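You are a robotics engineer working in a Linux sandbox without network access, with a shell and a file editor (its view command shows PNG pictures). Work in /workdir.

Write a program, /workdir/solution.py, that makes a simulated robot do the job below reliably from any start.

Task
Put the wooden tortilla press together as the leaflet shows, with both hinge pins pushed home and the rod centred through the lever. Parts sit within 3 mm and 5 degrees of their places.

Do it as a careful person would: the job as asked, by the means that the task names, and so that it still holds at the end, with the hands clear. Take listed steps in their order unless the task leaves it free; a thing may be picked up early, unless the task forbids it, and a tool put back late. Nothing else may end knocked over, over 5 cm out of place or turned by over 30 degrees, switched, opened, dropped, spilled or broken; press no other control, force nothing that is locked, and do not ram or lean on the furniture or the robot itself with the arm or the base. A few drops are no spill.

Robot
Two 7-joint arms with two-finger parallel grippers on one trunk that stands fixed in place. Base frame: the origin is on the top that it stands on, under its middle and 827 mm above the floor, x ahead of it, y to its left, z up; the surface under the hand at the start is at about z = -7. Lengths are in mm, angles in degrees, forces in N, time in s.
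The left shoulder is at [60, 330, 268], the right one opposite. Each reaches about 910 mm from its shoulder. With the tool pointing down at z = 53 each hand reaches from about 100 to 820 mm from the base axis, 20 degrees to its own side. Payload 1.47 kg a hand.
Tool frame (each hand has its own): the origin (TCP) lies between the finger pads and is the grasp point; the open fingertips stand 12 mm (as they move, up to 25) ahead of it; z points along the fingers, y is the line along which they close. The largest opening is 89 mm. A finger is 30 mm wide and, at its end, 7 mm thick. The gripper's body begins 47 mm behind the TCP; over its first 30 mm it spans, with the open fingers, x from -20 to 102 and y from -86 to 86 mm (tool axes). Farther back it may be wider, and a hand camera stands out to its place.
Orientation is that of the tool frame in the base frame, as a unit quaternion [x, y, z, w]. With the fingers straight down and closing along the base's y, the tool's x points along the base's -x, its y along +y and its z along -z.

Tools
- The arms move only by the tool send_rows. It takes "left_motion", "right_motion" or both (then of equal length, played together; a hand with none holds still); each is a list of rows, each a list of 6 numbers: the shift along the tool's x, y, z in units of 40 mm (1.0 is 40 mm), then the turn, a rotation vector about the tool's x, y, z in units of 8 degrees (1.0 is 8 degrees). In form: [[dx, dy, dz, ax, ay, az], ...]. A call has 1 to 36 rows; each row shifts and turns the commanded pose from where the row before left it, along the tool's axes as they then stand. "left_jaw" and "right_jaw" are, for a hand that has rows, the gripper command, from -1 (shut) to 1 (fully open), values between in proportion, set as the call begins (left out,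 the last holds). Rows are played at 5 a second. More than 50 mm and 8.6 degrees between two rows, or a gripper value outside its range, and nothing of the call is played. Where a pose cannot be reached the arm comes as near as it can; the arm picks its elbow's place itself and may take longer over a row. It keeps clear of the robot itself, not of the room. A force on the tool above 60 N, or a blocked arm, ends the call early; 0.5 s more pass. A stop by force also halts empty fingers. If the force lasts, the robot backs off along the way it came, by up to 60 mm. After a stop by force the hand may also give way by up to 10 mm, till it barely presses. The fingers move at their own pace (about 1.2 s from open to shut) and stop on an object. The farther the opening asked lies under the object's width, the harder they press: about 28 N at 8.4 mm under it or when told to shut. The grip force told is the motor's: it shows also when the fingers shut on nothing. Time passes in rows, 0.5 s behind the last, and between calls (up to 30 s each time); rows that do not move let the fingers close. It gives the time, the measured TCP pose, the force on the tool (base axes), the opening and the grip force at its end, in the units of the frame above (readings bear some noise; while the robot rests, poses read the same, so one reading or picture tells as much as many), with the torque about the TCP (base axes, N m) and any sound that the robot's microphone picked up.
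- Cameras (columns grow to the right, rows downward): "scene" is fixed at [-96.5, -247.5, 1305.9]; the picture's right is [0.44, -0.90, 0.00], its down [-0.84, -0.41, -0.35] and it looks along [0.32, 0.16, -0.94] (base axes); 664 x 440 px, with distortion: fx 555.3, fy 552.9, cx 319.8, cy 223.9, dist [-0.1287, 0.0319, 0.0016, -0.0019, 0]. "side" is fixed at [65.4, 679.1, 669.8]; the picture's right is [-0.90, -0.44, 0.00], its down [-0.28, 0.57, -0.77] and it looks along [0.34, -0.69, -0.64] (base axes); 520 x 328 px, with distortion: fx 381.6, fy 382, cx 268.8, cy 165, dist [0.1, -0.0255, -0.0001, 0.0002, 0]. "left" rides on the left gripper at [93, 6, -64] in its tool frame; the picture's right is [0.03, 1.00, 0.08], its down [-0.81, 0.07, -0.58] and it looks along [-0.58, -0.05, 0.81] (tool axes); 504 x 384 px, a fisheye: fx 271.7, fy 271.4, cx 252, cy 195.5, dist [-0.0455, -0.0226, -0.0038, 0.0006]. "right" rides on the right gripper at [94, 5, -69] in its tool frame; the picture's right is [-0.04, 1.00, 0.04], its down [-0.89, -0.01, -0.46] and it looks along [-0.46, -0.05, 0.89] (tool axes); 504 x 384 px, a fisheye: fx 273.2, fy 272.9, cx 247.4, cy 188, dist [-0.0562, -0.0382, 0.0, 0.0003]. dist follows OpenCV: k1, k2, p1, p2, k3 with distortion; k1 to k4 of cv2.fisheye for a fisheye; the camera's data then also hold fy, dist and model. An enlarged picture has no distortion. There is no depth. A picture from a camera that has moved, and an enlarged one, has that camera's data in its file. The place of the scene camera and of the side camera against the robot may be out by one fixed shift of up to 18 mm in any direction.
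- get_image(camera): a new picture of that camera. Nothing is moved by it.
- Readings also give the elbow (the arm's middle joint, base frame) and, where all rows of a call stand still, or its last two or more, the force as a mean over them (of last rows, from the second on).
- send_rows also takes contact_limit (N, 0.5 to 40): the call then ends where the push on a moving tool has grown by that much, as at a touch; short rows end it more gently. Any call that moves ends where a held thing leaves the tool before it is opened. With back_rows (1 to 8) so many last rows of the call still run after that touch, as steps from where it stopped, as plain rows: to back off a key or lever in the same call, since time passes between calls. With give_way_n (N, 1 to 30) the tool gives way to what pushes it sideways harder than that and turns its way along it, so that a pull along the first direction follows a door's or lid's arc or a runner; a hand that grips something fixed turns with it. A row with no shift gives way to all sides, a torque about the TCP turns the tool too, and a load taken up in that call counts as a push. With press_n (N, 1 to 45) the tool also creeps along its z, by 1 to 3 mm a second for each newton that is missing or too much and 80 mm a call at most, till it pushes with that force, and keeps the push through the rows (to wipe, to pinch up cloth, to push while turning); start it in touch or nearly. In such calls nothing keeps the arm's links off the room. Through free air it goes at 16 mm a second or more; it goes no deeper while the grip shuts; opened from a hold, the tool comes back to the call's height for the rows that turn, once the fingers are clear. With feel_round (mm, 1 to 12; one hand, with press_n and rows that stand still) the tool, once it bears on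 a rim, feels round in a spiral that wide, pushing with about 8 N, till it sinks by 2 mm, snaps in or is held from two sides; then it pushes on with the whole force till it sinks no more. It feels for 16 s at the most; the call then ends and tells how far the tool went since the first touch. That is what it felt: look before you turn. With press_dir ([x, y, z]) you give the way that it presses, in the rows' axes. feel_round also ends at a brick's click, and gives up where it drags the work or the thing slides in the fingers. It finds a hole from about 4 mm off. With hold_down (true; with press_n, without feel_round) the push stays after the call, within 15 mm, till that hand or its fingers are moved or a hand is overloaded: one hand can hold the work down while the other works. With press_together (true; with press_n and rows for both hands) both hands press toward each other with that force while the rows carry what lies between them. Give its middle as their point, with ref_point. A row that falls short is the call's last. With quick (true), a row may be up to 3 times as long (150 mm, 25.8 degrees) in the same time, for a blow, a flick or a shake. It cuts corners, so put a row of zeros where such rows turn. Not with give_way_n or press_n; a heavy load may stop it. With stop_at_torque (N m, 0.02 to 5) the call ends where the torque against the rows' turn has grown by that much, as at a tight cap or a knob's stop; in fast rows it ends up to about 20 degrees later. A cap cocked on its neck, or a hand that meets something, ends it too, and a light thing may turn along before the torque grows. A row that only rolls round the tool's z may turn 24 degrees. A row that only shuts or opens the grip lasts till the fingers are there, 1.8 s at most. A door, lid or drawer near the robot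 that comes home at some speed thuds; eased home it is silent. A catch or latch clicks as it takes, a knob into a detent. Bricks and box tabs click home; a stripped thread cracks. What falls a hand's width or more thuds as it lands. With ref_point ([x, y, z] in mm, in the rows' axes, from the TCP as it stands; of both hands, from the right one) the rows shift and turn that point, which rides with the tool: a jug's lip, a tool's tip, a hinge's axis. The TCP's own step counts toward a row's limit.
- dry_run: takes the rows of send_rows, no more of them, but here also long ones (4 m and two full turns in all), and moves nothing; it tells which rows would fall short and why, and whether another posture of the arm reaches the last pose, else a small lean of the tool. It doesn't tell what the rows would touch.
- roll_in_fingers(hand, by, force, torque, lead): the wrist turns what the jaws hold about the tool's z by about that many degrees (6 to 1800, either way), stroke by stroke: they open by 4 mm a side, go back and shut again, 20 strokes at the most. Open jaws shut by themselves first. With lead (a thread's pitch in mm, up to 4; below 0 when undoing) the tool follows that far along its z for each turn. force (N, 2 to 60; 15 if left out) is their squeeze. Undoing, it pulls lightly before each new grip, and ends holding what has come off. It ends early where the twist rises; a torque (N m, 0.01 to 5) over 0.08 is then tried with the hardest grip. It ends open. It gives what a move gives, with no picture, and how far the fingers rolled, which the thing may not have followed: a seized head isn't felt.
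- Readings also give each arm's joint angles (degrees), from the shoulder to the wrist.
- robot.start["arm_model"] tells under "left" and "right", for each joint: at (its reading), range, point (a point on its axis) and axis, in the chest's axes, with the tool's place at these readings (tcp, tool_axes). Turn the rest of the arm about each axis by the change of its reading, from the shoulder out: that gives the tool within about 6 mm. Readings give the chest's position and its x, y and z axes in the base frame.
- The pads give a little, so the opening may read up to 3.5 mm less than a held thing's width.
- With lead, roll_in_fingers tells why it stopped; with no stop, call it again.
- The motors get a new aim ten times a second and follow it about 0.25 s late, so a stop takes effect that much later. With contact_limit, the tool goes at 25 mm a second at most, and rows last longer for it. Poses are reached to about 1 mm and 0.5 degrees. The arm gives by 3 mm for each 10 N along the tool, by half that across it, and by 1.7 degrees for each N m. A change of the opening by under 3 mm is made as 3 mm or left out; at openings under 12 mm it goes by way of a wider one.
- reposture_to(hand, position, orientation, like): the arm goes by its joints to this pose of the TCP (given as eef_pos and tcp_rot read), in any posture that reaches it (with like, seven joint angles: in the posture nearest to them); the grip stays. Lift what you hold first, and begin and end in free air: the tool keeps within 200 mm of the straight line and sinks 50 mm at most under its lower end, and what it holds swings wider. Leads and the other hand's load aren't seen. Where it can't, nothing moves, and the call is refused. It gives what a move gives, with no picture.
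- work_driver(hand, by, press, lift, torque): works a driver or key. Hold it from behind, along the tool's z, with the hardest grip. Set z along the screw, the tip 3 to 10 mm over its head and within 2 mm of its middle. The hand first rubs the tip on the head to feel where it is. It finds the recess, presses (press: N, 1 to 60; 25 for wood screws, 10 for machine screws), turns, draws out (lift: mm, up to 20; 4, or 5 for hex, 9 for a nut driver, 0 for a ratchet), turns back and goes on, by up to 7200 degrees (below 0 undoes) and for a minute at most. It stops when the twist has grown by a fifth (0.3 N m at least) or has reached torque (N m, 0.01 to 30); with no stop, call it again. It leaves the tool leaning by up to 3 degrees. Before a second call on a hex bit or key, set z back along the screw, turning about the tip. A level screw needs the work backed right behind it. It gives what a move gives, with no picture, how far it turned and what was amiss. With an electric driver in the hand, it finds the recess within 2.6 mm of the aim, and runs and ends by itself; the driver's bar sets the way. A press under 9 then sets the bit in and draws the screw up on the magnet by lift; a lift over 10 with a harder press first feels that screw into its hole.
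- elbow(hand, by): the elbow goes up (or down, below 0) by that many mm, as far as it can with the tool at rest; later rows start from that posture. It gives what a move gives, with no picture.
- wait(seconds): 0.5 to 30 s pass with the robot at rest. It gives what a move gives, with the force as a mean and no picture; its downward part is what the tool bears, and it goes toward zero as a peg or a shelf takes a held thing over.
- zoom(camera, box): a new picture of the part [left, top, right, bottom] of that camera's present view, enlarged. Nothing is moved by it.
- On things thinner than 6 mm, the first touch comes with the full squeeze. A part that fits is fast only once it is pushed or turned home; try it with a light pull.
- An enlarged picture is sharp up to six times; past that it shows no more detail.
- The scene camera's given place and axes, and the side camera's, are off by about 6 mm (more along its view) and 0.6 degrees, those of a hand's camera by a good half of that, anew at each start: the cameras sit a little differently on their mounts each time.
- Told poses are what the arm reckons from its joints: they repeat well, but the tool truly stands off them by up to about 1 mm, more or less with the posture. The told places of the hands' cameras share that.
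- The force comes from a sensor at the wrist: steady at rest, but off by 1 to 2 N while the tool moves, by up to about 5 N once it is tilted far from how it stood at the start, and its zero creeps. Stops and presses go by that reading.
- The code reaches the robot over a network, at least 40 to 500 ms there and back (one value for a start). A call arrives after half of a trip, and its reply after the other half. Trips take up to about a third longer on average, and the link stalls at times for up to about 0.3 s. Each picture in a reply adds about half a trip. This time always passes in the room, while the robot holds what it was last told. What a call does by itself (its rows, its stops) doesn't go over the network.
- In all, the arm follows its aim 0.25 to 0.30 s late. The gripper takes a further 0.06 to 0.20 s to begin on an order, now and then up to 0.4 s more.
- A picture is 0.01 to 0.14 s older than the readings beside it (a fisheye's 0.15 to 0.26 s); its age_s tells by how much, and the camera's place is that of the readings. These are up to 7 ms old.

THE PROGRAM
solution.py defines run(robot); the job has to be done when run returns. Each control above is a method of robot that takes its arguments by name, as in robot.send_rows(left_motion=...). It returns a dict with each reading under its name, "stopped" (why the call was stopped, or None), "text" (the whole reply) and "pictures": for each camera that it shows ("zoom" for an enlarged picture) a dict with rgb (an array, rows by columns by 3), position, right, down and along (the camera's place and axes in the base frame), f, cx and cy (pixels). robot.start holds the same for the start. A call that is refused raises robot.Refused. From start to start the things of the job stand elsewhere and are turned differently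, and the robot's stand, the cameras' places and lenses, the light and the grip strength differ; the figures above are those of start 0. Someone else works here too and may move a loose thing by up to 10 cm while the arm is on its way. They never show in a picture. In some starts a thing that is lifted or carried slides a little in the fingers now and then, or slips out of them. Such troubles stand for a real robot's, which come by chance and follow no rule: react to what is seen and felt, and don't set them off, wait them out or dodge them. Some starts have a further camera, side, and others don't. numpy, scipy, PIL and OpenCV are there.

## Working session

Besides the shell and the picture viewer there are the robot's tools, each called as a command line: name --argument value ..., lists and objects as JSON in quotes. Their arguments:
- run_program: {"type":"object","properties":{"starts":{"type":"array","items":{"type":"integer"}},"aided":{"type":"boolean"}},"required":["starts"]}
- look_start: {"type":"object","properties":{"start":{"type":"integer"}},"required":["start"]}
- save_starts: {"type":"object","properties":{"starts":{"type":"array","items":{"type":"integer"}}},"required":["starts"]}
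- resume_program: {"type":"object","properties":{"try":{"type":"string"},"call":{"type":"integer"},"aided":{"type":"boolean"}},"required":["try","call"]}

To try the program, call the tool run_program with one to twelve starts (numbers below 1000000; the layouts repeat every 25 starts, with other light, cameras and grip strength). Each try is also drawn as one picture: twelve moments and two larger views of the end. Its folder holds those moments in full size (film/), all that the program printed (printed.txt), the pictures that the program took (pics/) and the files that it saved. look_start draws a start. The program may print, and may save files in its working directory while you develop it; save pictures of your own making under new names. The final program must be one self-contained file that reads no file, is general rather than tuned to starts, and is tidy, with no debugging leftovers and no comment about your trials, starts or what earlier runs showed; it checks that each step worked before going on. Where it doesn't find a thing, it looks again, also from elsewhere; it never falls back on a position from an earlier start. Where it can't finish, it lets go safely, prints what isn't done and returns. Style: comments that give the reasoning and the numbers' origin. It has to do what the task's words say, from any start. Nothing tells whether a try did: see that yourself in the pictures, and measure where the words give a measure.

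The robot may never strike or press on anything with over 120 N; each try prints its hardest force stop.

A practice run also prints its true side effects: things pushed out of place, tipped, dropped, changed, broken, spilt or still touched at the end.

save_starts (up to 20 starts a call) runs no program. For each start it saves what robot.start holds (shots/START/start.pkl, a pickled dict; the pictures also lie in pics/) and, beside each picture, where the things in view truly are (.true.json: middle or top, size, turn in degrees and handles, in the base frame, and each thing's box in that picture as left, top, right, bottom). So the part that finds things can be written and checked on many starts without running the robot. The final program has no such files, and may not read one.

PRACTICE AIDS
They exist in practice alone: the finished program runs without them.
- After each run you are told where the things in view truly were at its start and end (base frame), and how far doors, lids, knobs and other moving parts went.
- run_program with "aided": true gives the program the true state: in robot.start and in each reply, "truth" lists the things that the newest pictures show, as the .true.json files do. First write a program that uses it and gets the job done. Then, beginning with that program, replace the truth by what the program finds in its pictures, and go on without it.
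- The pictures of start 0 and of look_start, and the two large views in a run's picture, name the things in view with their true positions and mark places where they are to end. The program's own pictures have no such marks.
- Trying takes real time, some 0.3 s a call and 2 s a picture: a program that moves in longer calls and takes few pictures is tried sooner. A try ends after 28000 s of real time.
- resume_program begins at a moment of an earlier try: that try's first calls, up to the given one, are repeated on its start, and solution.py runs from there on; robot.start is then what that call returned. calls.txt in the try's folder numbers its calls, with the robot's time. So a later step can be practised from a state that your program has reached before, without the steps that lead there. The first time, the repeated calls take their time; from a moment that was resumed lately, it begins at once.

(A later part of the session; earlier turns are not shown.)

```bash
cd /workdir && cat src/h_job.py
```

```text
# ---------------------------------------------------------------------------
# The job
# ---------------------------------------------------------------------------

# Limits in mm sideways, mm in height (which is seen less well) and degrees; the task's are 3 mm and 5 degrees.
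SEATED = np.array([1.7, 2.5, 3.5])  # for a part that has just been put in
IN_PLACE = np.array([2.4, 3, 4.5])  # later on, when the others have shifted it in its play
MOST_MOVES, MOST_SETBACKS = 24, 10  # for each step of the leaflet


def landmarks(things, near=None, within=np.inf):
    """Some points on things' edges as seen from above, and the radius of a ball round them."""
    T = things[0].T
    points = carry(T, Group(things).outline(carry(inv(T), T[:3, 3] + 500 * Z))[:, :3])
    if near is not None:
        points = points[np.linalg.norm(points - near, axis=1) < within]
    points = points[::max(1, len(points) // 60)]
    return points, ball(points, 25)[1]


def seat_mouth(goal, part):
    """The point of a part at its goal, in its own frame, where it has to fit closely."""
    boxes = part.shape.boxes
    if part.kind == "plate":
        return boxes[1].mean(0)
    if part.kind == "lever":
        return np.array([0, boxes[0, 0, 1] + 13, 0])
    way = unit(goal.run)
    return way * (reach(part.shape, way) + 8) - goal.run


class Job:
    def __init__(self, robot):
        self.robot = robot
        self.hands = [Hand(robot, name) for name in HANDS]
        self.bench = Bench(self.hands)
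        self.hand = self.hands[0]  # the one at work
        self.held = None  # the part in its fingers, with the pose at which it lay
        self.unseen = None  # a part that has been moved and not looked at since
        self.lost = True  # whether the bench has to be surveyed before the next move
        self.suspect = False  # whether the mounted parts have to be inspected before the next move
        self.moves, self.setbacks = Counter(), Counter()  # by the kind of part that was due
        self.surveyed = None  # where the base lay at the last survey
        self.asides = itertools.cycle((0, 35, -30))  # no survey repeats the places of the one before

    # -- getting about ------------------------------------------------------

    def swing(self, hand, q):
        """Go to a posture; tells whether there was a way."""
        try:
            if np.abs(q - hand.q).max() > 12 or max(gap(hand.T, hand.arm.tool_at(q))) > 2:
                for posture in Route(self.bench, hand, q).postures():
                    hand.swing(posture)
        except NoWay:
            note("  NOWAY", hand.name, hand.q.round(), q.round(), traceback.format_exc()[-40:-1])  # dev
            return False
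        return True

    def go_above(self, path, load, goal=None):
        """Swing to above the first pose of a path, in a posture that suits all of it and leaves the
        other hand room to help at the goal."""
        bench, hand, planner = self.bench, self.hand, Planner(self.bench, [])
        above = bench.aloft(hand, path[0], load)
        for postures, _ in itertools.islice(bench.postures(hand, [above] + path, bench.solids()), 4):
            if planner.bracing(hand, goal, postures) < np.inf and self.swing(hand, postures[0]) and hand.reaches(path):
                return postures
        hand.refused.append(above)
        raise NoWay("out of reach")

    def rise(self, hand):
        above = self.bench.aloft(hand, hand.aim, hand.load)
        if above[2, 3] > hand.aim[2, 3] + 3:
            hand.glide(above)

    def lift(self):
        """Lift the load. Where there is room it goes aslant: away from the table's edge, lest it
        fall over that, and from the arms' columns, lest it brush them."""
        bench, hand = self.bench, self.hand
        beside = clearance(hand.solids(hand.aim, hand.width, hand.load), bench.trunk, 25)
        away = bench.inward(hand.aim[:3, 3]) + 3 * (25 - beside) * X
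        things = np.concatenate([thing.solids() for thing in bench.things()])
        for slant in (away, 0.4 * away) if np.linalg.norm(away) > 20 else ():
            ends = [raised(hand.aim, 8), pose(at=slant) @ bench.aloft(hand, hand.aim, hand.load)]
            swept = np.concatenate([hand.solids(T, hand.width, hand.load) for T in np.linspace(*ends, 16)])
            if clearance(swept, things, 5) > 4 and clearance(swept, bench.trunk, 5) > min(4, beside - 1) \
                    and hand.reaches(ends):
                note("  slant", hand.load.kind, round(beside, 1), away, slant)  # dev
                hand.glide(ends[0])
                hand.glide(ends[1])
                break
        self.rise(hand)

    def park(self, hand):
        self.rise(hand)
        return self.swing(hand, hand.parked)

    def use(self, hand):
        """Let one hand have the table to itself: the other waits out to its side."""
        other = self.bench.other(hand)
        if not self.park(other) and not (self.park(hand) and self.park(other)):  # it may be hemmed in
            raise NoWay("an arm cannot get out of the way")
        self.hand = hand

    # -- looking ------------------------------------------------------------

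    def overview(self, hand, aside):
        """Views of a hand's half of the table from 400 mm, overlapping by two thirds. The far
        row is seen leaning outward and the near row inward, which keeps the arm within its reach."""
        self.use(hand)
        views = []
        for row, (x, tilt) in enumerate(((210, 8), (375, 0), (540, -12))):
            for y in (365, 255, 145, 45)[::(-1) ** row]:
                target = np.array([x + aside, hand.side * (y - aside), 0])
                T = turn(Y, tilt) @ turn(X, -8 * hand.side) @ turn(Z, 90 * hand.side) @ DOWN
                T[:3, 3] = target - T[:3, :3] @ (400 * turn(Y, -18)[:3, 2] + hand.mount[:3, 3])
                postures, _ = self.bench.posture(hand, [T], self.bench.solids())
                if postures is not None and self.swing(hand, postures[0]):
                    hand.jaws(Hand.OPEN)
                    hand.rest()
                    if hand.mount_score < 0.75:  # the wrong edges score up to 0.6; the background changes
                        hand.calibrate()
                    views += hand.views(target, 225)
        return views

    def survey(self):
        """Find everything on the table anew; what is missing is looked for from other places too."""
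        overviews = []
        for _ in range(2):
            aside = next(self.asides)
            overviews += [self.overview(hand, aside) for hand in (self.hand, self.bench.other(self.hand))]
            keep_survey(self, overviews)  # dev
            missing = Stocktaking(self.bench, overviews).run()
            note("SURVEY", len(overviews), "missing", missing)  # dev
            if not missing:
                break
        if set(missing) - set(KIT):
            raise Lost(f"the {missing[0]} is nowhere to be seen")
        self.lost, self.unseen, self.surveyed = False, None, self.bench.base.T

    def look(self, points, radius, liked, without):
        """Views of some points from two well-spaced places."""
        hand, views = self.hand, []
        for _ in range(2):
            places = self.bench.viewpoints(hand, points, radius, liked, [view.T[:3, 3] for view in views],
                                           self.bench.things(without))
            if not any(self.swing(hand, q) for q in itertools.islice(places, 8)):
                raise Lost("no place to look from")
            hand.jaws(Hand.OPEN)
            hand.rest()
            views += hand.views(ball(points)[0], radius)
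        return views

    def refit(self, part, views, doubt=3.0, guesses=(), seat=None):
        """Correct a part's pose from views, trying other `guesses` of it too. Heights are told poorly
        from above, so a part that fits about as well flat on the ground, or level with its `seat`,
        is taken to lie so."""
        others, length = self.bench.things([part]), np.ptp(part.shape.boxes, axis=(0, 1)).max()

        def attempt(T, doubt):
            return fit_firmly(part.shape, T, views,
                              freedom(T, pose(), (doubt, doubt, 0.7), np.array([20, 20, 60 * doubt]) / length),
                              freedom(T, pose(), doubt, 70 * doubt / length), others)

        found = max((attempt(T, doubt) for T in [part.T, *guesses]),  # a lever's bore, if on top, is plain to see
                    key=lambda f: f.score - 0.04 * abs(f.T[2, 0]) * (part.kind == "lever"))
        flat = found.T if seat else self.bench.laid_flat(part, upright(part.kind, found.T))
        if max(gap(flat, nearest_form(part.kind, found.T, flat))) > 3.5:
            level = fit(part.shape, flat, views, freedom(flat, pose(), (doubt, doubt, 0.7), (0, 0, 2)), others)
            note("  flat", round(level.score, 2), offset(flat, level.T), "free", round(found.score, 2), offset(flat, found.T))  # dev
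            found = level if level.score > found.score - 0.1 else found
        if part.kind in ROUND:
            found = crosswise(part.shape, found, views, others)
            slid = attempt(lengthwise(part.shape, found.T, views, others), 1.0 if part.kind == "rod" else 3.0)
            found = slid if part.kind == "rod" or slid.score > found.score else found
        if seat:
            T, play = self.bench.lodged(part.kind, found.T, seat), 0.6 * (part.kind == "rod")
            if part.kind in ROUND:
                T = self.bench.lodged(part.kind, lengthwise(part.shape, T, views, others), seat)
            level = fit(part.shape, T, views, freedom(T, T, (1.2, 1.2, play), (0, play, 70 / length + play)), others)
            note("  level", round(level.score, 2), offset(T, level.T), "free", round(found.score, 2), offset(T, found.T))  # dev
            found = level if level.score > found.score - 0.1 else found
        note("refit", part.kind, len(views), round(found.score, 2), round(found.paint, 2), offset(part.T, found.T))  # dev
        show("refit", views, [part.at(found.T)], others)  # dev
        if not borne_out(found, FOUND):
            self.bench.doubted.append(part.at(part.T))
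            raise Lost(f"the {part.kind} is not where it was")
        part.T = end_for_end(part.shape, found.T, views, others) if "post" in part.kind else upright(part.kind, found.T)

    def refit_press(self, views, about, doubt=3.0):
        """Correct the pose of the base, and all that is mounted on it, from views. As the parts
        shift in their play, the base alone has the last word where two views show it."""
        bench = self.bench

        def attempt(things, doubt):
            T = bench.base.T
            spread = freedom(T, pose(), (doubt, doubt, doubt / 2), (0, 0, doubt / 4))
            options = dict(others=bench.things(things), about=carry(inv(T), about), most=450)
            if len(views) > 1:
                return fit(Group(things), T, views, spread, **options)
            level = freedom(T, pose(), (1.2, 1.2, 0.15), (0, 0, 0.3))  # one view hardly tells the height
            return fit_firmly(Group(things), T, views, level, spread, clearly=0.1, **options)

        found = attempt(bench.press, doubt)
        note("refit press", len(views), round(found.score, 2), offset(pose(bench.base.T[:3, :3], about), found.T @ inv(bench.base.T) @ pose(bench.base.T[:3, :3], about)))  # dev
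        show("press", views, [t.at(found.T @ inv(bench.base.T) @ t.T) for t in bench.press], bench.things(bench.press))  # dev
        if found.score < FOUND - 0.1:
            raise Lost("the base is not where it was")
        bench.put_press(found.T)
        found = attempt([bench.base], 1.2)
        if len(views) > 1 and found.score > FOUND:
            note("  base alone", round(found.score, 2), offset(bench.base.T, found.T))  # dev
            bench.put_press(found.T)
        self.lost |= gap(self.surveyed, bench.base.T)[0] > 5  # the board and all on it may have slid along

    def glance(self, mouth):
        """With a load in hand, refit the press from the part of it that the camera sees nearest to a point."""
        bench, hand = self.bench, self.hand
        eye, T = (hand.T @ hand.mount)[:3, 3], bench.base.T
        points = carry(T, Group(bench.press).outline(carry(inv(T), eye))[::8, :3])
        points = points[~hidden(points, eye, hand.in_sight(hand.T))]
        points = points[[hand.window(hand.T, point, 8)[1] > 0.99 for point in points]]
        distances = np.linalg.norm(points - mouth, axis=1)
        points = points[distances < distances.min(initial=np.inf) + 60]
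        note("  glance", len(points))  # dev
        views = hand.views(*ball(points, 15)) if len(points) > 10 else []
        if views:
            self.refit_press(views, mouth, 2.0)

    def refit_load(self):
        """See how the part sits in the fingers, and tell whether that is still about as it was
        taken. The pads let it sag along their plane and swing about their middle."""
        hand, load = self.hand, self.hand.load
        hand.rest()
        points = carry(load.T, load.shape.outline(carry(inv(load.T), hand.mount[:3, 3]))[:, :3])
        parts = [part.at(inv(hand.T) @ part.T) for part in self.bench.press + self.bench.loose]
        if hidden(points, hand.mount[:3, 3], parts).mean() > 0.3:
            return True  # a tall post is in the way, so the look from higher up has to do
        balls = [((45, 0, 25), 100), ((-50, 0, 10), 80)] if load.kind in FLAT else [ball(points, 14)]
        views = [view for middle, radius in balls for view in hand.views(carry(hand.T, middle), radius)]
        for view in views:
            view.T, view.near = hand.mount, [gripper_in_sight(pose(), hand.width + 1), *parts]
        pads, plumb = shift(z=15), turn(Y, np.degrees(np.arctan2(-hand.T[2, 0], -hand.T[2, 2])))
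        shape = ByItsEnds(load.shape) if load.kind == "rod" else load.shape
        tight = ((0.7, 0.4, 0.3), (0.2, 0.2, 0.5)) if load.kind in ROUND else ((0.3, 0.2, 0.3), 0.2)

        def attempt(swing, sag):
            # One view tells distance poorly, so the pose from the grasp stands unless the part has slid.
            T = pose(at=sag * plumb[:3, 2]) @ pads @ turn(Y, swing) @ inv(pads) @ load.T
            return fit_firmly(shape, T, views, freedom(T, pose(), *tight, 0.7),
                              freedom(T, plumb, (0.7, 0.4, 3), (0.5, 0.8 if load.kind in ROUND else 3, 0.7), 0.7),
                              about=carry(inv(T), pads[:3, 3]), tolerance=0.4, most=400,
                              clearly=0.17 if "post" in load.kind else 0.07)  # a mortise passes for a tenon

        found = attempt(0, 0)
        if found.score < FOUND + 0.15:
            found = max([found] + [attempt(swing, sag) for swing in range(-32, 33, 8) for sag in (2, 8)],
                        key=lambda f: f.score - np.sqrt(gap(f.T, load.T)[1]) / 35)  # one face fits at many tilts
        note("in hand", load.kind, round(found.score, 2), round(found.size, 3), offset(pads, found.T @ inv(load.T) @ pads))  # dev
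< truncated lines 261-306 >
...rry(pick, (0, 0, 15)), 55)
        self.refit(part, views + last, 1.0)
        if Evidence(part.shape, part.T, last, 5, bench.things([part])).score(0.9)[0] < FOUND / 2:
            raise Lost(f"the {part.kind} has been moved")
        pick = part.T @ grasp.T
        hand.refused.append(above)  # a grasp that fails from here on is not tried again
        hand.glide(backed(pick, over - 7))
        hand.lower(pick)
        hand.jaws(0)
        if not -4 < hand.width - grasp.width < 2:
            hand.jaws(move.opening)
            raise Lost(f"the fingers missed the {part.kind}")
        hand.refused.pop()
        # The pads centre the part between them; in their plane it stays where it was.
        hand.load = part.at(nudge(offset(hand.T, pick) * [1, 0, 1, 0, 1, 0]) @ inv(grasp.T))
        hand.load_width, self.held = hand.width, part
        bench.loose.remove(part)

    def let_go(self):
        hand, part = self.hand, self.held
        part.T = upright(part.kind, hand.T @ hand.load.T)
        hand.load, self.unseen = None, part
        self.bench.loose.append(part)
        hand.jaws(hand.width + 10)
        hand.glide(backed(hand.aim, 35))
        self.rise(hand)

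    @contextlib.contextmanager
    def held_down(self, goal, postures):
        """A pin takes 6 to 20 N and the press slides at about 6, so meanwhile the other
        hand presses it down, giving way sideways so as not to drag it."""
        if goal.seat.kind != "pin":
            yield
            return
        helper = self.bench.other(self.hand)
        helper.jaws(0)
        for _, q, T in itertools.islice(Planner(self.bench, []).brace(self.hand, goal, postures), 8):
            if self.swing(helper, q) and helper.reaches([T]):
                break
        else:
            self.hand.refused.append(self.hand.arm.tool_at(postures[0]))
            raise NoWay("the other hand cannot hold the press")
        note("BRACE", helper.name, T[:3, 3], round(lean(T)))  # dev
        helper.lower(raised(T, 8))
        helper.press(-Z, 38, 17, give_way_n=2, hold_down=True)
        try:
            if abs(helper.T[2, 3] - T[2, 3]) > 10:
                raise Lost("the other hand missed the press")
            yield
        finally:
            helper.press(-Z, 1, 10, give_way_n=2)
            self.use(self.hand)

    def insert(self, goal, feeling):
        """Move the load along the last stretch to its goal; tells whether it went in."""
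        hand, kind = self.hand, self.held.kind
        way, length = unit(goal.run), np.linalg.norm(goal.run)
        start, mouth, inside, end = (goal.T @ pose(at=by * way) @ inv(hand.load.T)
                                     for by in (-length, 4 - length, 14 - length, 0 if kind == "rod" else 2))
        forward = goal.T[:3, :3] @ way

        def advance(aside):
            if kind == "pin":  # 7 mm in, or if it bears a light pull, it can be pushed on from behind
                if hand.drive(end, 22) < length - 15:
                    return True
                hand.glide(mouth, 5, contact_limit=4)
                return bool(hand.stopped)
            if kind == "rod":  # once through the post, so is the rod
                return hand.coax(end, 2.5) or (hand.T - start)[:3, 3] @ forward > 30
            for limit in (4, 8, 12):  # passing a chamfer may take more than the first
                hand.glide(aside @ end, 8, contact_limit=limit)
                if (end - hand.T)[:3, 3] @ forward < 5.5:
                    return True
            return False

        # Plate and lever have a millimetre to spare on either side, no chamfer, and tilt in the fingers
        # from about 5 N on. So they touch lightly here and there till they pass.
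        for by in (0, 1.3, -1.3, 2.6, -2.6) if kind in FLAT else (0,):
            aside = pose(at=by * goal.T[:3, 0])
            hand.glide(aside @ mouth)
            if kind in FLAT:
                hand.glide(aside @ inside, 3, contact_limit=2)
            if not hand.stopped and advance(aside):
                return True
            if feeling and "post" in kind:  # the other parts would be levered out of the fingers
                hand.press(forward, 8, 2, feel_round=5)
                if advance(pose(at=(hand.T - mouth)[:3, 3] * (1, 1, 0))):
                    return True
            hand.glide(aside @ mouth, 15)
        hand.glide(start, 15)
        return False

    def transfer(self, move):
        """Bring a part to its goal. A seat is looked at beforehand, while the hand is free to turn."""
        bench, hand, part, goal = self.bench, move.hand, move.part, move.goal
        if not goal.seat:
            if not hand.load:
                self.take(move)
                self.lift()
            return self.set_down(goal)
        on_base, mouth = inv(bench.base.T) @ goal.T, carry(goal.T, seat_mouth(goal, part))
        views = self.look(*landmarks(bench.press, mouth, 110 if part.kind == "plate" else 60),
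                          way_in(goal)[0] @ move.grasp.T, bench.press)
        self.refit_press(views, mouth)
        self.take(move)
        if bench.locked(part) or part.kind in FLAT and (bench.misfit(part, goal.seat) < (7, 2.5, 5)).all():  # a shove
            hand.glide(bench.base.T @ on_base @ inv(hand.load.T), 4, contact_limit=4)
            return self.let_go()
        self.lift()

        def aim(at_seat=True):
            if not self.refit_load():
                raise Trouble(f"the {part.kind} has turned in the fingers")
            if at_seat:
                self.glance(mouth)
            return goal._replace(T=bench.base.T @ on_base)

        postures = self.go_above([T @ inv(hand.load.T) for T in way_in(goal)], hand.load, goal)
        goal = aim()
        hand.lower(way_in(goal)[0] @ inv(hand.load.T))
        with self.held_down(goal, postures):
            for feeling in (False, True):
                if self.insert(aim(part.kind != "plate"), feeling):  # the plate now hides its seat
                    return self.let_go()
            self.rise(hand)
            raise Trouble(f"the {part.kind} does not go in")

    def set_down(self, goal):
        """Lower the load till it bears. What stops it well above its place is no ground to leave it on."""
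        hand = self.hand
        self.go_above([T @ inv(hand.load.T) for T in way_in(goal)], hand.load)
        above, steady = hand.aim, self.refit_load()
        T = goal.T @ inv(hand.load.T)
        hand.glide(self.bench.aloft(hand, T, hand.load))
        hand.glide(raised(T, 12), 25, contact_limit=6)
        if steady and hand.T[2, 3] > T[2, 3] + 25:
            hand.refused.append(above)
            raise Lost(f"something is in the {self.held.kind}'s way")
        hand.glide(raised(T, -4), 6, contact_limit=4)
        self.let_go()

    def push(self, move):
        """Push a part that is stuck in its bore on with the shut fingers; a pin, till its head bears."""
        hand, part, goal = self.hand, move.part, move.goal
        start, _, end = path = [T @ move.grasp.T for T in way_in(goal)]
        forward = goal.T[:3, 0] * np.sign(goal.run[0])
        hand.jaws(0)
        with self.held_down(goal, self.go_above(path, part.at(inv(move.grasp.T)), goal)):
            self.unseen = part
            hand.glide(start, 20, contact_limit=3)
            if hand.stopped:
                raise Trouble(f"the fingers came down on the {part.kind}")
            if part.kind == "pin":
                home = hand.drive(pose(at=3 * forward) @ end, min(28 + 4 * self.setbacks["pin"], 44)) < 7
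            else:  # the rod's end clings to the fingers, which lift it into line within 8 mm, lest it jam
                lined_up = pose(at=min(0, 15 - (end - start)[:3, 3] @ forward) * forward) @ end
                hand.glide(pose(at=6.5 * forward) @ start, 5, contact_limit=2)
                home = hand.coax(lined_up, 3) and (gap(lined_up, end)[0] < 0.5 or hand.coax(end, 3))
            part.T = pose(at=-max(0, (end - hand.T)[:3, 3] @ forward) * forward) @ goal.T
            hand.glide(pose(at=-6 * forward) @ hand.aim)
            self.rise(hand)
        if not home:
            raise Trouble(f"the {part.kind} sticks")

    def slide(self, move):
        """Draw a part along under the fingertips, which hold better than its ground does."""
        hand, run = self.hand, move.goal.T[:3, :3] @ move.goal.run
        self.confirm(move)
        start = move.part.T @ move.grasp.T
        hand.jaws(move.grasp.width)
        self.go_above([start, pose(at=run) @ start], move.part.at(inv(move.grasp.T)))
        hand.refused.append(hand.aim)  # if the part stays where it is, another way is tried
        hand.lower(raised(start, 8))
        self.lost = True  # it may turn or roll on the way
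        hand.glide(raised(start, -3), 6, contact_limit=2)
        hand.glide(raised(hand.aim, -2.5))  # the arm's give makes about 5 N of that
        hand.glide(pose(at=run) @ hand.aim, 12, contact_limit=10)
        self.rise(hand)

    # -- the leaflet's steps ------------------------------------------------

    def leniency(self, part):
        """A misfit that many moves do not mend is rather in the measurement."""
        return np.clip(0.25 * (self.moves[part.kind] - self.setbacks[part.kind] - 3 * KIT[part.kind]), 0, 1.5)

    def empty(self, seats):
        """The seats that are not filled yet. Loose parts found seated join the press."""
        bench = self.bench
        for part, seat in itertools.product(list(bench.loose), seats):
            if part.kind == seat.kind and (bench.misfit(part, seat) < SEATED + self.leniency(part)).all():
                bench.loose.remove(part)
                bench.press.append(part)
        return [seat for seat in seats if not any(bench.engaged(part, seat) for part in bench.press)]

    def plan(self, seats, whim):
        """The next move. Nothing is put aside for a part that has not been seen from near by."""
        move = Planner(self.bench, seats, whim).next_move()
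        if move.part.kind == seats[0].kind:
            return move
        for part in self.bench.loose:
            if part.kind == seats[0].kind:
                self.hand = self.hands[int(part.T[1, 3] < 0)]
                self.check(part)
        return Planner(self.bench, seats, whim).next_move()

    def make(self, move):
        note("MOVE", move.part.kind, move.hand.name, round(move.cost, 2), (move.part.T @ move.grasp.T)[:3, 3], "->", move.goal.T[:3, 3], bool(move.goal.seat), "lean", round(lean(move.part.T @ move.grasp.T)), round(lean(move.goal.T @ move.grasp.T)), move.grasp.T[:3, 3], move.grasp.T[:3, 0], move.opening)  # dev
        self.bench.detours[move.part.kind] += not move.goal.seat
        self.use(move.hand)
        if move.grasp.pinch:
            self.transfer(move)
        elif move.goal.seat:
            self.push(move)
        else:
            self.slide(move)

    def inspect(self, latest):
        """Measure every mounted part, the `latest` kind strictly; what has left its place counts as loose again."""
        bench, views = self.bench, []
        self.use(self.hand)
        for y in (110, -110):
            points, radius = landmarks(bench.press, carry(bench.base.T, (0, y, 40)), 115)
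            views += self.look(points, radius, self.hand.aim, bench.press)
        self.refit_press(views, bench.base.T[:3, 3])
        for part in bench.press[1:]:
            seat = bench.seat_of(part)
            bench.press.remove(part)  # if it is not found, the survey will look for it
            self.refit(part, views, 1.5, seat=seat)
            note("SEEN finally", part.kind, bench.misfit(part, seat))  # dev
            limits = (SEATED if part.kind == latest else IN_PLACE) + self.leniency(part)
            (bench.press if (bench.misfit(part, seat) < limits).all() else bench.loose).append(part)
        self.suspect = False

    def work(self):
        """Move by move through the leaflet, starting afresh from what the cameras show after each setback."""
        due = "base"
        while self.moves[due] <= MOST_MOVES:
            try:
                for hand in self.hands:
                    hand.rest()
                    self.rise(hand)
                whim = 0.5 * max(0, self.setbacks[due] - 1)
                if self.hand.load:  # it would be in the camera's way
                    self.make(Planner(self.bench, [], whim).put_back(self.hand, self.held))
                if self.lost:
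                    self.survey()
                if self.unseen:
                    self.check(self.unseen)
                    # The push on the second pin may shove the plate over, and the first pin out with it.
                    self.suspect |= due == "pin" and all(seats[0].kind != due for seats in self.undone().values())
                self.suspect |= not self.undone()
                if self.suspect:
                    self.inspect(due)
                if not self.undone():
                    return
                if self.lost:
                    continue
                seats, *_ = self.undone().values()
                whim, due = whim * (seats[0].kind == due), seats[0].kind
                self.moves[due] += 1
                self.make(self.plan(seats, whim))
            except Trouble as trouble:
                note("TROUBLE", repr(trouble))  # dev
                self.setbacks[due] += 1
                self.lost |= isinstance(trouble, Lost)
                self.suspect = self.setbacks[due] % 3 == 0
                if self.setbacks[due] > MOST_SETBACKS:
                    raise
        raise Trouble(f"the {due} does not get to its place")

    def withdraw(self):
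        """Leave with empty hands, clear of the work. A load for which no place can be
        planned is lowered where it is, till it bears."""
        hand = self.hand
        with contextlib.suppress(Trouble):
            if hand.load:
                self.rise(hand)
                self.set_down(Planner(self.bench, []).put_back(hand, self.held).goal)
        with contextlib.suppress(Trouble):
            if hand.load:
                lowest = extent(hand.solids(hand.aim, hand.width, hand.load))[0]
                hand.glide(raised(hand.aim, self.bench.table - lowest - 3), 25, contact_limit=4)
                self.let_go()
        for hand in (self.hand, self.bench.other(self.hand)):
            with contextlib.suppress(Trouble):
                self.park(hand)

    def undone(self):
        """The steps that are not done, each with its empty seats."""
        steps = leaflet_steps(self.bench.scale)
        return {step: empty for step, seats in steps.items() if (empty := self.empty(seats))}


def run(robot):
    job = Job(robot)
    try:
        try:
            job.work()
        finally:
            job.withdraw()
    except (Trouble, robot.Refused) as trouble:
        print("Gave up:", trouble)
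        print("Not done:", "; ".join(job.undone()) or "the last check of the finished press")
    note("DONE", list(job.undone()))  # dev
```

```bash
cd /workdir && timeout 550 python dev/t_199.py 2>&1 | tail -30
```

```text
calibrate left 0.99 [-2.7   1.48 -8.78  0.09  0.04 -0.16]
calibrate right 0.9 [ 1.84  0.61  1.98  0.01 -0.03 -0.17]
['plate', 'lever', 'pin', 'short post'] 1.0138 [342.34  -4.17   2.57]
358 right 0.45 seat 3 base [339.13 -15.24   0.69] pin [-0.49  0.88  0.  ] post [-0.29  0.85  0.  ]
464 the base is not where it was
496 the base is not where it was
613 the base is not where it was
646 the base is not where it was
679 the base is not where it was
809 the base is not where it was
844 the base is not where it was
```

```bash
cd /workdir && sed -n 258,310p src/h_job.py; python -m pyflakes solution.py 2>&1 | head; head -30 solution.py
```

```text
            found = max([found] + [attempt(swing, sag) for swing in range(-32, 33, 8) for sag in (2, 8)],
                        key=lambda f: f.score - np.sqrt(gap(f.T, load.T)[1]) / 35)  # one face fits at many tilts
        note("in hand", load.kind, round(found.score, 2), round(found.size, 3), offset(pads, found.T @ inv(load.T) @ pads))  # dev
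        show("hand", views, [load.at(found.T)], [])  # dev
        steady = found.score > FOUND - 0.1 and gap(found.T, load.T)[1] < 10
        if found.score > FOUND - 0.1:
            load.T = found.T
        return steady

    def check(self, part):
        """See where a part has come to lie, and against the base if it was put into a seat."""
        bench, seat = self.bench, self.bench.seat_of(part)
        self.use(self.hand)
        points, radius = landmarks([part])
        views = self.look(points, max(radius, 80), self.hand.aim, [part])
        guesses = []
        if seat:
            self.refit_press(views, part.T[:3, 3])
            T = bench.lodged(part.kind, part.T, seat)
            guesses = [lengthwise(part.shape, T, views, bench.things([part])) if part.kind in ROUND else T]
        self.refit(part, views, guesses=guesses, seat=seat)
        self.unseen = None
        note("SEEN", part.kind, seat and bench.misfit(part, seat))  # dev

    # -- handling -----------------------------------------------------------

    def confirm(self, move):
        """Views from near by which bear out that a part lies as its move was planned."""
        part, planned = move.part, move.part.T
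        views = self.look(*landmarks([part]), part.T @ move.grasp.T, [part])
        twins = [turn(X, 180)] * ("post" in part.kind)
        if part.kind == "lever" and any(view.shows(carry(part.T, [seat_mouth(None, part)]))[0] for view in views):
            twins = [turn(Y, 90), turn(Y, -90)]  # its bore is in sight
        self.refit(part, views, guesses=[part.T @ twin for twin in twins])  # from far off they look alike
        if max(gap(nearest_form(part.kind, planned, part.T), part.T)) > 4:
            raise Trouble(f"the {part.kind} lies otherwise than thought")
        return views

    def take(self, move):
        bench, hand, part, grasp = self.bench, move.hand, move.part, move.grasp
        views = self.confirm(move)
        pick = part.T @ grasp.T
        hand.jaws(move.opening)
        self.go_above([pick], part.at(inv(grasp.T)))
        above = hand.aim
        over = extent(part.solids())[1] + 12 - extent(placed(pick, finger_boxes(move.opening)))[0]
        hand.lower(backed(pick, over))
        hand.rest()
        last = hand.views(carry(pick, (0, 0, 15)), 55)
        self.refit(part, views + last, 1.0)
        if Evidence(part.shape, part.T, last, 5, bench.things([part])).score(0.9)[0] < FOUND / 2:
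            raise Lost(f"the {part.kind} has been moved")
        pick = part.T @ grasp.T
python3.13: No module named pyflakes
import contextlib
import functools
import itertools
from collections import Counter, namedtuple

import cv2
import numpy as np
from numpy.linalg import inv
from scipy.ndimage import gaussian_filter1d, maximum_filter1d
from scipy.optimize import least_squares
from scipy.spatial.distance import cdist
from scipy.spatial.transform import Rotation

HANDS = ("left", "right")
X, Y, Z = np.eye(3)


# ---------------------------------------------------------------------------
# Poses: 4x4 matrices, lengths in mm, angles in degrees
# ---------------------------------------------------------------------------

def pose(axes=None, at=(0, 0, 0)):
    T = np.eye(4)
    if axes is not None:
        T[:3, :3] = axes
    T[:3, 3] = at
    return T


def shift(x=0.0, y=0.0, z=0.0):
```

```bash
cd /workdir && sed -i '/^from scipy.optimize import least_squares$/d' src/a_geom.py && python build.py && md5sum solution.py && timeout 500 python dev/t_dry.py 199 2>&1 | tail -5; cat tr.sh
```

```text
2647 lines
b2de02091558cfa0af2e3a4767be7a70  solution.py
  File "/workdir/dev/t_dry.py", line 62, in <module>
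    print('start',st,flush=True);dry(setup(st))
                                     ~~~~~^^^^
  File "<string>", line 18, in setup
FileNotFoundError: [Errno 2] No such file or directory: '/workdir/v/stock199.pkl'
#!/bin/bash
for d in runs/$1_start*; do echo "== $d"; grep -E "TROUBLE|JUDGE|SURVEY ERR|NOWAY|DRY|SLIP|DRAG|Traceback" $d/log.txt | grep -v "slipped out" | sed 's/  */ /g; s/\[ /[/g; s/TROUBLE //; s/JUDGE DONE//' | cut -c1-${2:-130}; done
```

run_program --starts '[199]'

```text
start 199: the program ran to its end; ended at 1210 s after 760 calls; force stops 0; side effects: none; picture: runs/048_start199/film.png
truly, at the start (base frame, mm): press base middle [345.0, -3.0, 17.0], turned -91.0 degrees; short hinge post middle [461.0, -257.0, 25.0], turned 4.0 degrees; tall lever post middle [322.0, -236.0, 47.0], turned 118.0 degrees; hinge pin middle [460.0, 186.0, 9.0], turned 71.0 degrees; short hinge post middle [375.0, -268.0, 25.0], turned 115.0 degrees; tall lever post middle [165.0, -207.0, 37.0], turned 20.0 degrees; hinge pin middle [201.0, -360.0, 9.0], turned -3.0 degrees; pressing plate middle [284.0, 277.0, 24.0], turned 3.0 degrees; press lever middle [349.0, -125.0, 13.0], turned 92.0 degrees; lever rod middle [213.0, -255.0, 15.0], turned -90.0 degrees; tortilla press board middle [341.0, 18.0, 4.0], turned -90.0 degrees; tortilla press leaflet middle [676.0, 110.0, 125.0], turned -82.0 degrees
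truly, at the end (base frame, mm): press base middle [346.0, -4.0, 17.0], turned -92.0 degrees; short hinge post middle [455.0, 59.0, 37.0], turned 89.0 degrees; tall lever post middle [236.0, -23.0, 59.0], turned 88.0 degrees; hinge pin middle [451.0, -71.0, 44.0], turned -92.0 degrees; short hinge post middle [451.0, -74.0, 37.0], turned -92.0 degrees; tall lever post middle [237.0, 21.0, 59.0], turned -92.0 degrees; hinge pin middle [455.0, 56.0, 44.0], turned 89.0 degrees; pressing plate middle [364.0, -5.0, 54.0], turned -92.0 degrees; press lever middle [345.0, -5.0, 87.0], turned -92.0 degrees; lever rod middle [236.0, -1.0, 86.0], turned 88.0 degrees
```

```bash
cd /workdir && grep -E "MOVE|SEEN|TROUBLE|BRACE|SURVEY" runs/048_start199/log.txt | sed 's/  */ /g' | cut -c1-170
```

```text
 150 SURVEY 2 missing []
 150 MOVE short post right 0.6 [ 459.99 -256.83 51.43] -> [453.57 60.26 37.56] True lean 0 0 [-0. -0. 25.75] [-0. -1. -0.] 39.4816
 241 SEEN short post [0.85 0.92 1.05]
 241 MOVE short post right 1.41 [ 378.09 -266.44 50.97] -> [449.08 -72.86 38. ] True lean 15 15 [-0. -3.69 25.5 ] [-0. -0.97 -0.26] 39.4816
 323 SEEN short post [0.46 0. 0.33]
 323 MOVE plate right 1.41 [284.29 257.61 52.58] -> [363.78 -3.44 53.85] True lean 0 0 [ -0. -20.06 29.15] [-1. 0. -0.] 43.3952
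 392 SEEN plate [1.79 0. 0.25]
 392 MOVE plate right 0.64 [342.17 -2.58 82.72] -> [363.98 -3.5 53.58] True lean 0 0 [ -0. -20.06 29.15] [-1. 0. -0.] 43.3952
 437 SEEN plate [1.52 0. 0.03]
 446 MOVE pin right 4.08 [469.51 214.87 30.87] -> [450.76 -68.7 43.91] True lean 6 0 [-32.06 0. 18.52] [-1. 0. -0.] 33.6112
 515 BRACE left [455.21 61.08 83.96] 0
 606 SEEN pin [1.31 0. 0.41]
 607 MOVE pin left 5.25 [ 219.1 -357.67 33.41] -> [454.93 76.42 44.15] True lean 11 17 [-21.25 -2.92 22.2 ] [-0.97 0.03 -0.26] 33.6112
 684 BRACE right [452.58 -71.84 86.85] 0
 758 SEEN pin [19.13 1.84 0.94]
 759 MOVE pin left 0.87 [455.31 123.27 60.12] -> [455.33 57.2 44.77] True lean 0 0 [-46.89 -0. 17.33] [-1. 0. -0.] 0
 774 BRACE right [453.1 -72.42 85.44] 0
 869 SEEN pin [1.27 0. 0.56]
 883 SEEN finally short post [1.27 0. 0.73]
 884 SEEN finally short post [0.55 0. 0.11]
 884 SEEN finally plate [0.79 0. 0.13]
 885 SEEN finally pin [1.38 0.95 0.22]
 885 SEEN finally pin [0.98 1.4 0.77]
 886 MOVE tall post left 1.06 [ 321.47 -236.17 94.6 ] -> [235.79 -24.64 59.45] True lean 0 0 [ 0. 0. 47.31] [ 0. 1. -0.] 35.568
 963 SEEN tall post [0.38 0. 0.25]
 964 MOVE tall post left 1.24 [ 168.17 -205.6 61.81] -> [236.2 20.67 57.8 ] True lean 15 15 [-3.59 0. 24.41] [-0.97 0. -0.26] 49.2656
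1036 SEEN tall post [0.35 0. 0.38]
1038 MOVE lever left 11.1 [ 385.22 -123.4 48.67] -> [ 289.29 -161.41 13.58] False lean 0 0 [ 0. -36.45 35.09] [ 0.03 1. -0. ] 0
1199 SURVEY 2 missing []
1199 MOVE lever left 2.03 [ 295.23 -161.34 30.89] -> [343.75 -4.7 87.66] True lean 0 0 [ 0. 0. 17.52] [ 0. 1. -0.] 38.5032
1301 SEEN lever [0.75 0. 0.04]
1306 MOVE rod left 5.03 [ 212.93 -252.5 34.22] -> [234.69 -47.9 87.94] True lean 2 15 [-4. 0. 17.94] [ 1. -0. -0.] 23.8272
1382 SEEN rod [47.91 1.57 4.29]
1382 MOVE rod left 0.78 [ 232.36 -111.5 97.68] -> [235.72 -1.74 86.49] True lean 4 0 [-60.78 -0. 17.33] [-1. 0. -0.] 0
1431 SEEN rod [0.48 0.09 0.48]
1447 SEEN finally short post [0.66 0. 1.44]
1447 SEEN finally short post [0.92 0.68 0.47]
1448 SEEN finally plate [0.71 0. 0.11]
1448 SEEN finally pin [1.99 0. 0.25]
1448 SEEN finally pin [1.13 0. 0.44]
1448 SEEN finally tall post [0.57 0. 0.03]
1449 SEEN finally tall post [0.73 0. 0.14]
1449 SEEN finally lever [1.38 0. 0.6 ]
1449 SEEN finally rod [0.26 0.18 0.36]
```

```bash
cd /workdir && grep -n "def misfit" -A22 src/*.py | cut -d- -f3- | cut -c1-150; grep -n "def engaged" -A14 src/*.py | cut -c1-170;  grep -n "def lodged" -A14 src/*.py | cut -c1-170; grep -n "def leaflet_steps" -A36 src/*.py | cut -c1-170; grep -n "misfit" src/*.py | cut -c1-190
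```

```text
src/g_plan.py:226:    def misfit(self, part, seat):
        """How far a part is from a seat: sideways, in height, and in degrees."""
        step = self.from_seat(part, seat)
        return np.array([np.linalg.norm(step[:2]), abs(step[2]), np.linalg.norm(step[3:])])

    def engaged(self, part, seat):
        """Whether a part is somewhere on its way into a seat."""
        if part.kind != seat.kind:
            return False
        step = self.from_seat(part, seat)
        # A pin that sticks far out tilts its post and hangs down, so it is judged near its tip.
        ahead, aside, tilt = (20, 7, 25) if part.kind == "pin" else (0, 9, 15)
        beyond = 15 if part.kind in ROUND else -2  # nothing but the bore could hold a part up there
        return abs(step[:3] @ seat.way) < seat.depth + beyond and np.linalg.norm(step[3:]) < tilt \
            and np.linalg.norm(np.cross(carry(nudge(step), ahead * seat.way), seat.way)) < aside

    def seat_of(self, part):
        return next((seat for seat in self.seats() if self.engaged(part, seat)), None)

    def locked(self, part):
        """Whether lifting a part would take others along, as it is in a bore or has something in its own."""
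        return any(t.kind in ROUND and self.seat_of(t) and clearance(t.solids(), part.solids()) < -2
                   for t in self.things())
src/g_plan.py:231:    def engaged(self, part, seat):
src/g_plan.py-232-        """Whether a part is somewhere on its way into a seat."""
src/g_plan.py-233-        if part.kind != seat.kind:
src/g_plan.py-234-            return False
src/g_plan.py-235-        step = self.from_seat(part, seat)
src/g_plan.py-236-        # A pin that sticks far out tilts its post and hangs down, so it is judged near its tip.
src/g_plan.py-237-        ahead, aside, tilt = (20, 7, 25) if part.kind == "pin" else (0, 9, 15)
src/g_plan.py-238-        beyond = 15 if part.kind in ROUND else -2  # nothing but the bore could hold a part up there
src/g_plan.py-239-        return abs(step[:3] @ seat.way) < seat.depth + beyond and np.linalg.norm(step[3:]) < tilt \
src/g_plan.py-240-            and np.linalg.norm(np.cross(carry(nudge(step), ahead * seat.way), seat.way)) < aside
src/g_plan.py-241-
src/g_plan.py-242-    def seat_of(self, part):
src/g_plan.py-243-        return next((seat for seat in self.seats() if self.engaged(part, seat)), None)
src/g_plan.py-244-
src/g_plan.py-245-    def locked(self, part):
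src/g_plan.py:250:    def lodged(self, kind, T, seat):
src/g_plan.py-251-        """The pose in which a part that is at about T would rest in a seat; a round one may stick out."""
src/g_plan.py-252-        home = nearest_form(kind, self.base.T @ seat.T, upright(kind, T))
src/g_plan.py-253-        out = offset(home, T)[0] * (kind in ROUND)
src/g_plan.py-254-        mouth = np.sign(out) * 33 * self.scale
src/g_plan.py-255-        return home @ shift(mouth) @ turn(Y, droop(kind, out / self.scale)) @ shift(out - mouth)
src/g_plan.py-256-
src/g_plan.py-257-    def ground(self, points, without):
src/g_plan.py-258-        """The height of the level top under each of some points: the table, the board, the base or the plate."""
src/g_plan.py-259-        heights = np.full(len(points), self.table)
src/g_plan.py-260-        for thing in self.things(without):
src/g_plan.py-261-            if thing.kind in ("board", "base", "plate"):
src/g_plan.py-262-                top = thing.shape.boxes[0, 1, 2]
src/g_plan.py-263-                feet = carry(inv(thing.T), points) * (1, 1, 0) + (0, 0, top - 1)
src/g_plan.py-264-                over = box_distance(feet, thing.shape.boxes) <= 0
src/g_plan.py:22:def leaflet_steps(s):
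src/g_plan.py-23-    """The leaflet's steps 2 to 7 (step 1 is the base, which lies ready)."""
src/g_plan.py-24-    def pair(kind, x, y, z, way, depth):
src/g_plan.py-25-        return [Seat(kind, shift(side * x * s, y * s, z * s) @ turn(Z, 90 + 90 * side), way, depth * s)
src/g_plan.py-26-                for side in (-1, 1)]
src/g_plan.py-27-
src/g_plan.py-28-    def single(kind, y, z, way, depth):
src/g_plan.py-29-        return pair(kind, 0, y, z, way, depth)[:1]
src/g_plan.py-30-
src/g_plan.py-31-    return {"short posts in the wide-set mortises": pair("short post", 68, 110.5, 21, -Z, 18),
src/g_plan.py-32-            "plate between the short posts": single("plate", 20.1, 38, -Z, 30),
src/g_plan.py-33-            "hinge pins pushed home": pair("pin", 64.5, 110.5, 28.3, X, 48),
src/g_plan.py-34-            "tall posts in the close-set mortises": pair("tall post", 22.75, -112, 43, -Z, 18),
src/g_plan.py-35-            "lever between the tall posts": single("lever", -1.8, 72, -Z, 28),
src/g_plan.py-36-            "rod centred through the lever": single("rod", -112, 72.2, X, 79.8)}
src/g_plan.py-37-
src/g_plan.py-38-
src/g_plan.py-39-def symmetries(kind):
src/g_plan.py-40-    """Turns of a part that leave it looking the same."""
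src/g_plan.py-41-    flips = (0,) if kind in ("base", "plate", "lever", "pin") else (0, 180)
src/g_plan.py-42-    rolls = range(-60, 61, 15) if kind in ROUND else (0,)
src/g_plan.py-43-    return [turn(Z, flip) @ turn(X, roll) for flip in flips for roll in rolls]
src/g_plan.py-44-
src/g_plan.py-45-
src/g_plan.py-46-def nearest_form(kind, wanted, T):
src/g_plan.py-47-    """Of the poses that look the same as `wanted`, the one nearest to T."""
src/g_plan.py-48-    best = max((wanted @ S for S in symmetries(kind)), key=lambda P: np.trace(P[:3, :3].T @ T[:3, :3]))
src/g_plan.py-49-    return best @ turn(X, offset(best, T)[3]) if kind in ROUND else best
src/g_plan.py-50-
src/g_plan.py-51-
src/g_plan.py-52-def droop(kind, out):
src/g_plan.py-53-    """By how many degrees a part hangs down in its bore when it is so far out of its seat. The rod
src/g_plan.py-54-    tips once its middle is outside the post, which begins at 33 mm, as far as its play allows."""
src/g_plan.py-55-    return np.clip((abs(out) - 34) / 4, 0, 4) * np.sign(out) * (kind == "rod")
src/g_plan.py-56-
src/g_plan.py-57-
src/g_plan.py-58-def reach(shape, way):
src/g_plan.py:226:    def misfit(self, part, seat):
src/h_job.py:280:        note("SEEN", part.kind, seat and bench.misfit(part, seat))  # dev
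src/h_job.py:411:        if bench.locked(part) or part.kind in FLAT and (bench.misfit(part, goal.seat) < (7, 2.5, 5)).all():  # a shove
src/h_job.py:488:        """A misfit that many moves do not mend is rather in the measurement."""
src/h_job.py:495:            if part.kind == seat.kind and (bench.misfit(part, seat) < SEATED + self.leniency(part)).all():
src/h_job.py:534:            note("SEEN finally", part.kind, bench.misfit(part, seat))  # dev
src/h_job.py:536:            (bench.press if (bench.misfit(part, seat) < limits).all() else bench.loose).append(part)
```

```bash
cd /workdir && cat dev/judge.py; grep -h "SEEN.*pin" runs/044_*/log.txt runs/041_*/log.txt | sed 's/  */ /g' | awk '{$1=""; print}' | sort | awk '{printf "%s | ", $0} END {print ""}' | cut -c1-6000
```

```text
"""lines: START: then x y z yaw for base, short, tall, pin, short, tall, pin, plate, lever, rod (order of the truth text)"""
exec(open('/workdir/dev/base.py').read())
K=['short post','tall post','pin','short post','tall post','pin','plate','lever','rod']
for line in sys.stdin:
    if ':' not in line: continue
    st,r=line.split(':');A=np.array(r.replace(';',' ').split(),float).reshape(10,4)
    def errs(s,d):
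        B=pose(at=A[0,:3])@turn(Z,A[0,3]+d);seats=[t for v in leaflet_steps(s).values() for t in v]
        return np.array([min(np.linalg.norm((B@t.T)[:3,3]-a[:3]) for t in seats if t.kind==k) for k,a in zip(K,A[1:])])
    E=min((errs(s,d) for s in np.arange(.9,1.05,.004) for d in np.linspace(-.5,.5,5)),key=lambda E:(E.clip(0,5)**2).sum())
    yaw=[abs((a[3]-A[0,3]+m/2)%m-m/2) for k,a in zip(K,A[1:]) for m in [360 if k in FLAT else 180]]
    print(st,'worst %.1f mm (%s)'%(E.max(),K[E.argmax()]),'%.0f deg'%max(yaw),E.round(1))
 SEEN finally pin [0.13 0. 0.08] |  SEEN finally pin [0.14 0. 0.02] |  SEEN finally pin [0.18 0. 0. ] |  SEEN finally pin [0.2 0. 0.01] |  SEEN finally pin [0.2 0. 0.03] |  SEEN finally pin [0.32 0.43 1.39] |  SEEN finally pin [0.35 0. 0.03] |  SEEN finally pin [0.35 0. 0.09] |  SEEN finally pin [0.43 0. 0.2 ] |  SEEN finally pin [0.45 0. 0.12] |  SEEN finally pin [0.51 0.01 0.73] |  SEEN finally pin [0.57 0. 0.16] |  SEEN finally pin [0.58 0. 0.28] |  SEEN finally pin [0.65 0.02 0.07] |  SEEN finally pin [0.67 0. 0.44] |  SEEN finally pin [0.68 0.52 0.25] |  SEEN finally pin [0.74 0. 0.27] |  SEEN finally pin [0.77 0. 0.06] |  SEEN finally pin [0.79 0. 0.08] |  SEEN finally pin [0.8 0.76 0.92] |  SEEN finally pin [0.81 0. 0.45] |  SEEN finally pin [0.82 0. 0.46] |  SEEN finally pin [0.82 0.29 0.58] |  SEEN finally pin [0.86 0. 0.18] |  SEEN finally pin [0.86 0. 0.36] |  SEEN finally pin [0.87 0. 0.32] |  SEEN finally pin [0.9 0. 0.28] |  SEEN finally pin [0.92 0. 0.13] |  SEEN finally pin [0.92 0. 0.16] |  SEEN finally pin [0.95 0. 0.22] |  SEEN finally pin [0.96 0. 0.23] |  SEEN finally pin [1.02 0.04 0.33] |  SEEN finally pin [1.04 0. 0.32] |  SEEN finally pin [1.05 0. 0.45] |  SEEN finally pin [1.1 0. 0.24] |  SEEN finally pin [1.12 0. 0.29] |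  SEEN finally pin [1.14 0. 0.16] |  SEEN finally pin [1.15 0. 0.25] |  SEEN finally pin [1.23 0. 0.32] |  SEEN finally pin [1.23 0.89 0.16] |  SEEN finally pin [1.25 0. 0.24] |  SEEN finally pin [1.26 0.6 0.26] |  SEEN finally pin [1.33 0. 0.14] |  SEEN finally pin [1.33 0. 0.62] |  SEEN finally pin [1.61 0. 0.18] |  SEEN finally pin [1.62 0. 0.39] |  SEEN finally pin [1.64 0. 0.28] |  SEEN finally pin [1.72 0.31 0.13] |  SEEN finally pin [1.82 0. 0.58] |  SEEN finally pin [1.87 0.04 1.84] |  SEEN finally pin [1.95 0. 0.03] |  SEEN finally pin [2.04 0. 0.27] |  SEEN finally pin [2.52 0. 0.18] |  SEEN finally pin [3.05 0. 0.24] |  SEEN finally pin [3.59 0. 0.14] |  SEEN pin None |  SEEN pin None |  SEEN pin None |  SEEN pin None |  SEEN pin None |  SEEN pin None |  SEEN pin None |  SEEN pin None |  SEEN pin None |  SEEN pin [0.11 1.49 0.29] |  SEEN pin [0.3 2.11 2.64] |  SEEN pin [0.34 0. 0.07] |  SEEN pin [0.38 0.89 0.66] |  SEEN pin [0.4 0. 0.25] |  SEEN pin [0.43 0.71 0.92] |  SEEN pin [0.45 0. 0.08] |  SEEN pin [0.47 0. 0.7 ] |  SEEN pin [0.5 0. 0.2] |  SEEN pin [0.51 0. 0.32] |  SEEN pin [0.56 0. 0.44] |  SEEN pin [0.68 0. 0. ] |  SEEN pin [0.68 0. 0.48] |  SEEN pin [0.69 0. 0.48] |  SEEN pin [0.73 0.85 1.33] |  SEEN pin [0.75 0. 0.4 ] |  SEEN pin [0.76 0. 0.27] |  SEEN pin [0.78 0. 0.26] |  SEEN pin [0.79 0. 0.45] |  SEEN pin [0.79 2.05 5.35] |  SEEN pin [0.81 0. 0.17] |  SEEN pin [0.84 0. 0.17] |  SEEN pin [0.89 0. 0.01] |  SEEN pin [0.89 0. 0.2 ] |  SEEN pin [0.9 0. 0. ] |  SEEN pin [0.91 0. 0.42] |  SEEN pin [0.94 0. 0.05] |  SEEN pin [0.95 0. 0.23] |  SEEN pin [0.96 0.66 0.45] |  SEEN pin [0.98 0. 0.03] |  SEEN pin [0.99 0. 0.61] |  SEEN pin [1.02 0. 0.38] |  SEEN pin [1.04 0. 0.13] |  SEEN pin [1.1 0. 0.23] |  SEEN pin [1.12 0. 0.27] |  SEEN pin [1.13 0. 0.44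] |  SEEN pin [1.14 0. 0.08] |  SEEN pin [1.16 0. 0.7 ] |  SEEN pin [1.17 0. 0.25] |  SEEN pin [1.17 0.83 2.16] |  SEEN pin [1.22 0. 0.14] |  SEEN pin [1.24 0.41 2.01] |  SEEN pin [1.28 1.09 1.41] |  SEEN pin [1.29 0. 0.54] |  SEEN pin [1.42 0. 0.33] |  SEEN pin [1.45 0. 0.33] |  SEEN pin [1.46 0. 0.31] |  SEEN pin [1.59 1.86 4.1 ] |  SEEN pin [1.65 1.83 3.64] |  SEEN pin [1.67 0. 0.21] |  SEEN pin [1.7 1.97 4.13] |  SEEN pin [1.71 1.89 4.23] |  SEEN pin [1.87 0. 0.04] |  SEEN pin [1.89 0. 0.6 ] |  SEEN pin [1.96 0. 0.34] |  SEEN pin [13.48 0.86 0.7 ] |  SEEN pin [13.83 1.76 0.38] |  SEEN pin [14.17 0. 0.14] |  SEEN pin [14.17 0. 0.36] |  SEEN pin [14.46 1.62 0.95] |  SEEN pin [14.86 0.92 0.45] |  SEEN pin [14.9 0. 0.66] |  SEEN pin [14.95 1.37 0.28] |  SEEN pin [15.23 0. 0.21] |  SEEN pin [15.92 0. 0.26] |  SEEN pin [15.93 1.77 0.63] |  SEEN pin [16.37 0. 0.37] |  SEEN pin [16.69 0. 0.14] |  SEEN pin [16.72 0. 0.16] |  SEEN pin [17.06 1.22 0.35] |  SEEN pin [17.67 1.19 0.25] |  SEEN pin [17.68 1.1 3.2 ] |  SEEN pin [17.68 2.24 0.83] |  SEEN pin [17.81 1.96 1.17] |  SEEN pin [17.94 0.8 0.39] |  SEEN pin [18.11 1.05 1.12] |  SEEN pin [18.17 0.93 1.02] |  SEEN pin [18.38 1.13 3.78] |  SEEN pin [18.56 1.47 1.67] |  SEEN pin [18.97 1.61 0.99] |  SEEN pin [19.1 0. 1.57] |  SEEN pin [19.93 1.06 1.1 ] |  SEEN pin [22.84 4.06 2.26] |  SEEN pin [23.35 1.33 5.88] |  SEEN pin [25.66 2.32 5.92] |  SEEN pin [3.42 0. 0.16] |  SEEN pin [31.16 4.6 7.02] |  SEEN pin [34.47 4.23 12.54] |  SEEN pin [35.84 4.49 10.24] |  SEEN pin [37.27 6.94 10.96] |  SEEN pin [5.42 0. 0.15] |  SEEN pin [7.12 0. 0.26] | 
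```

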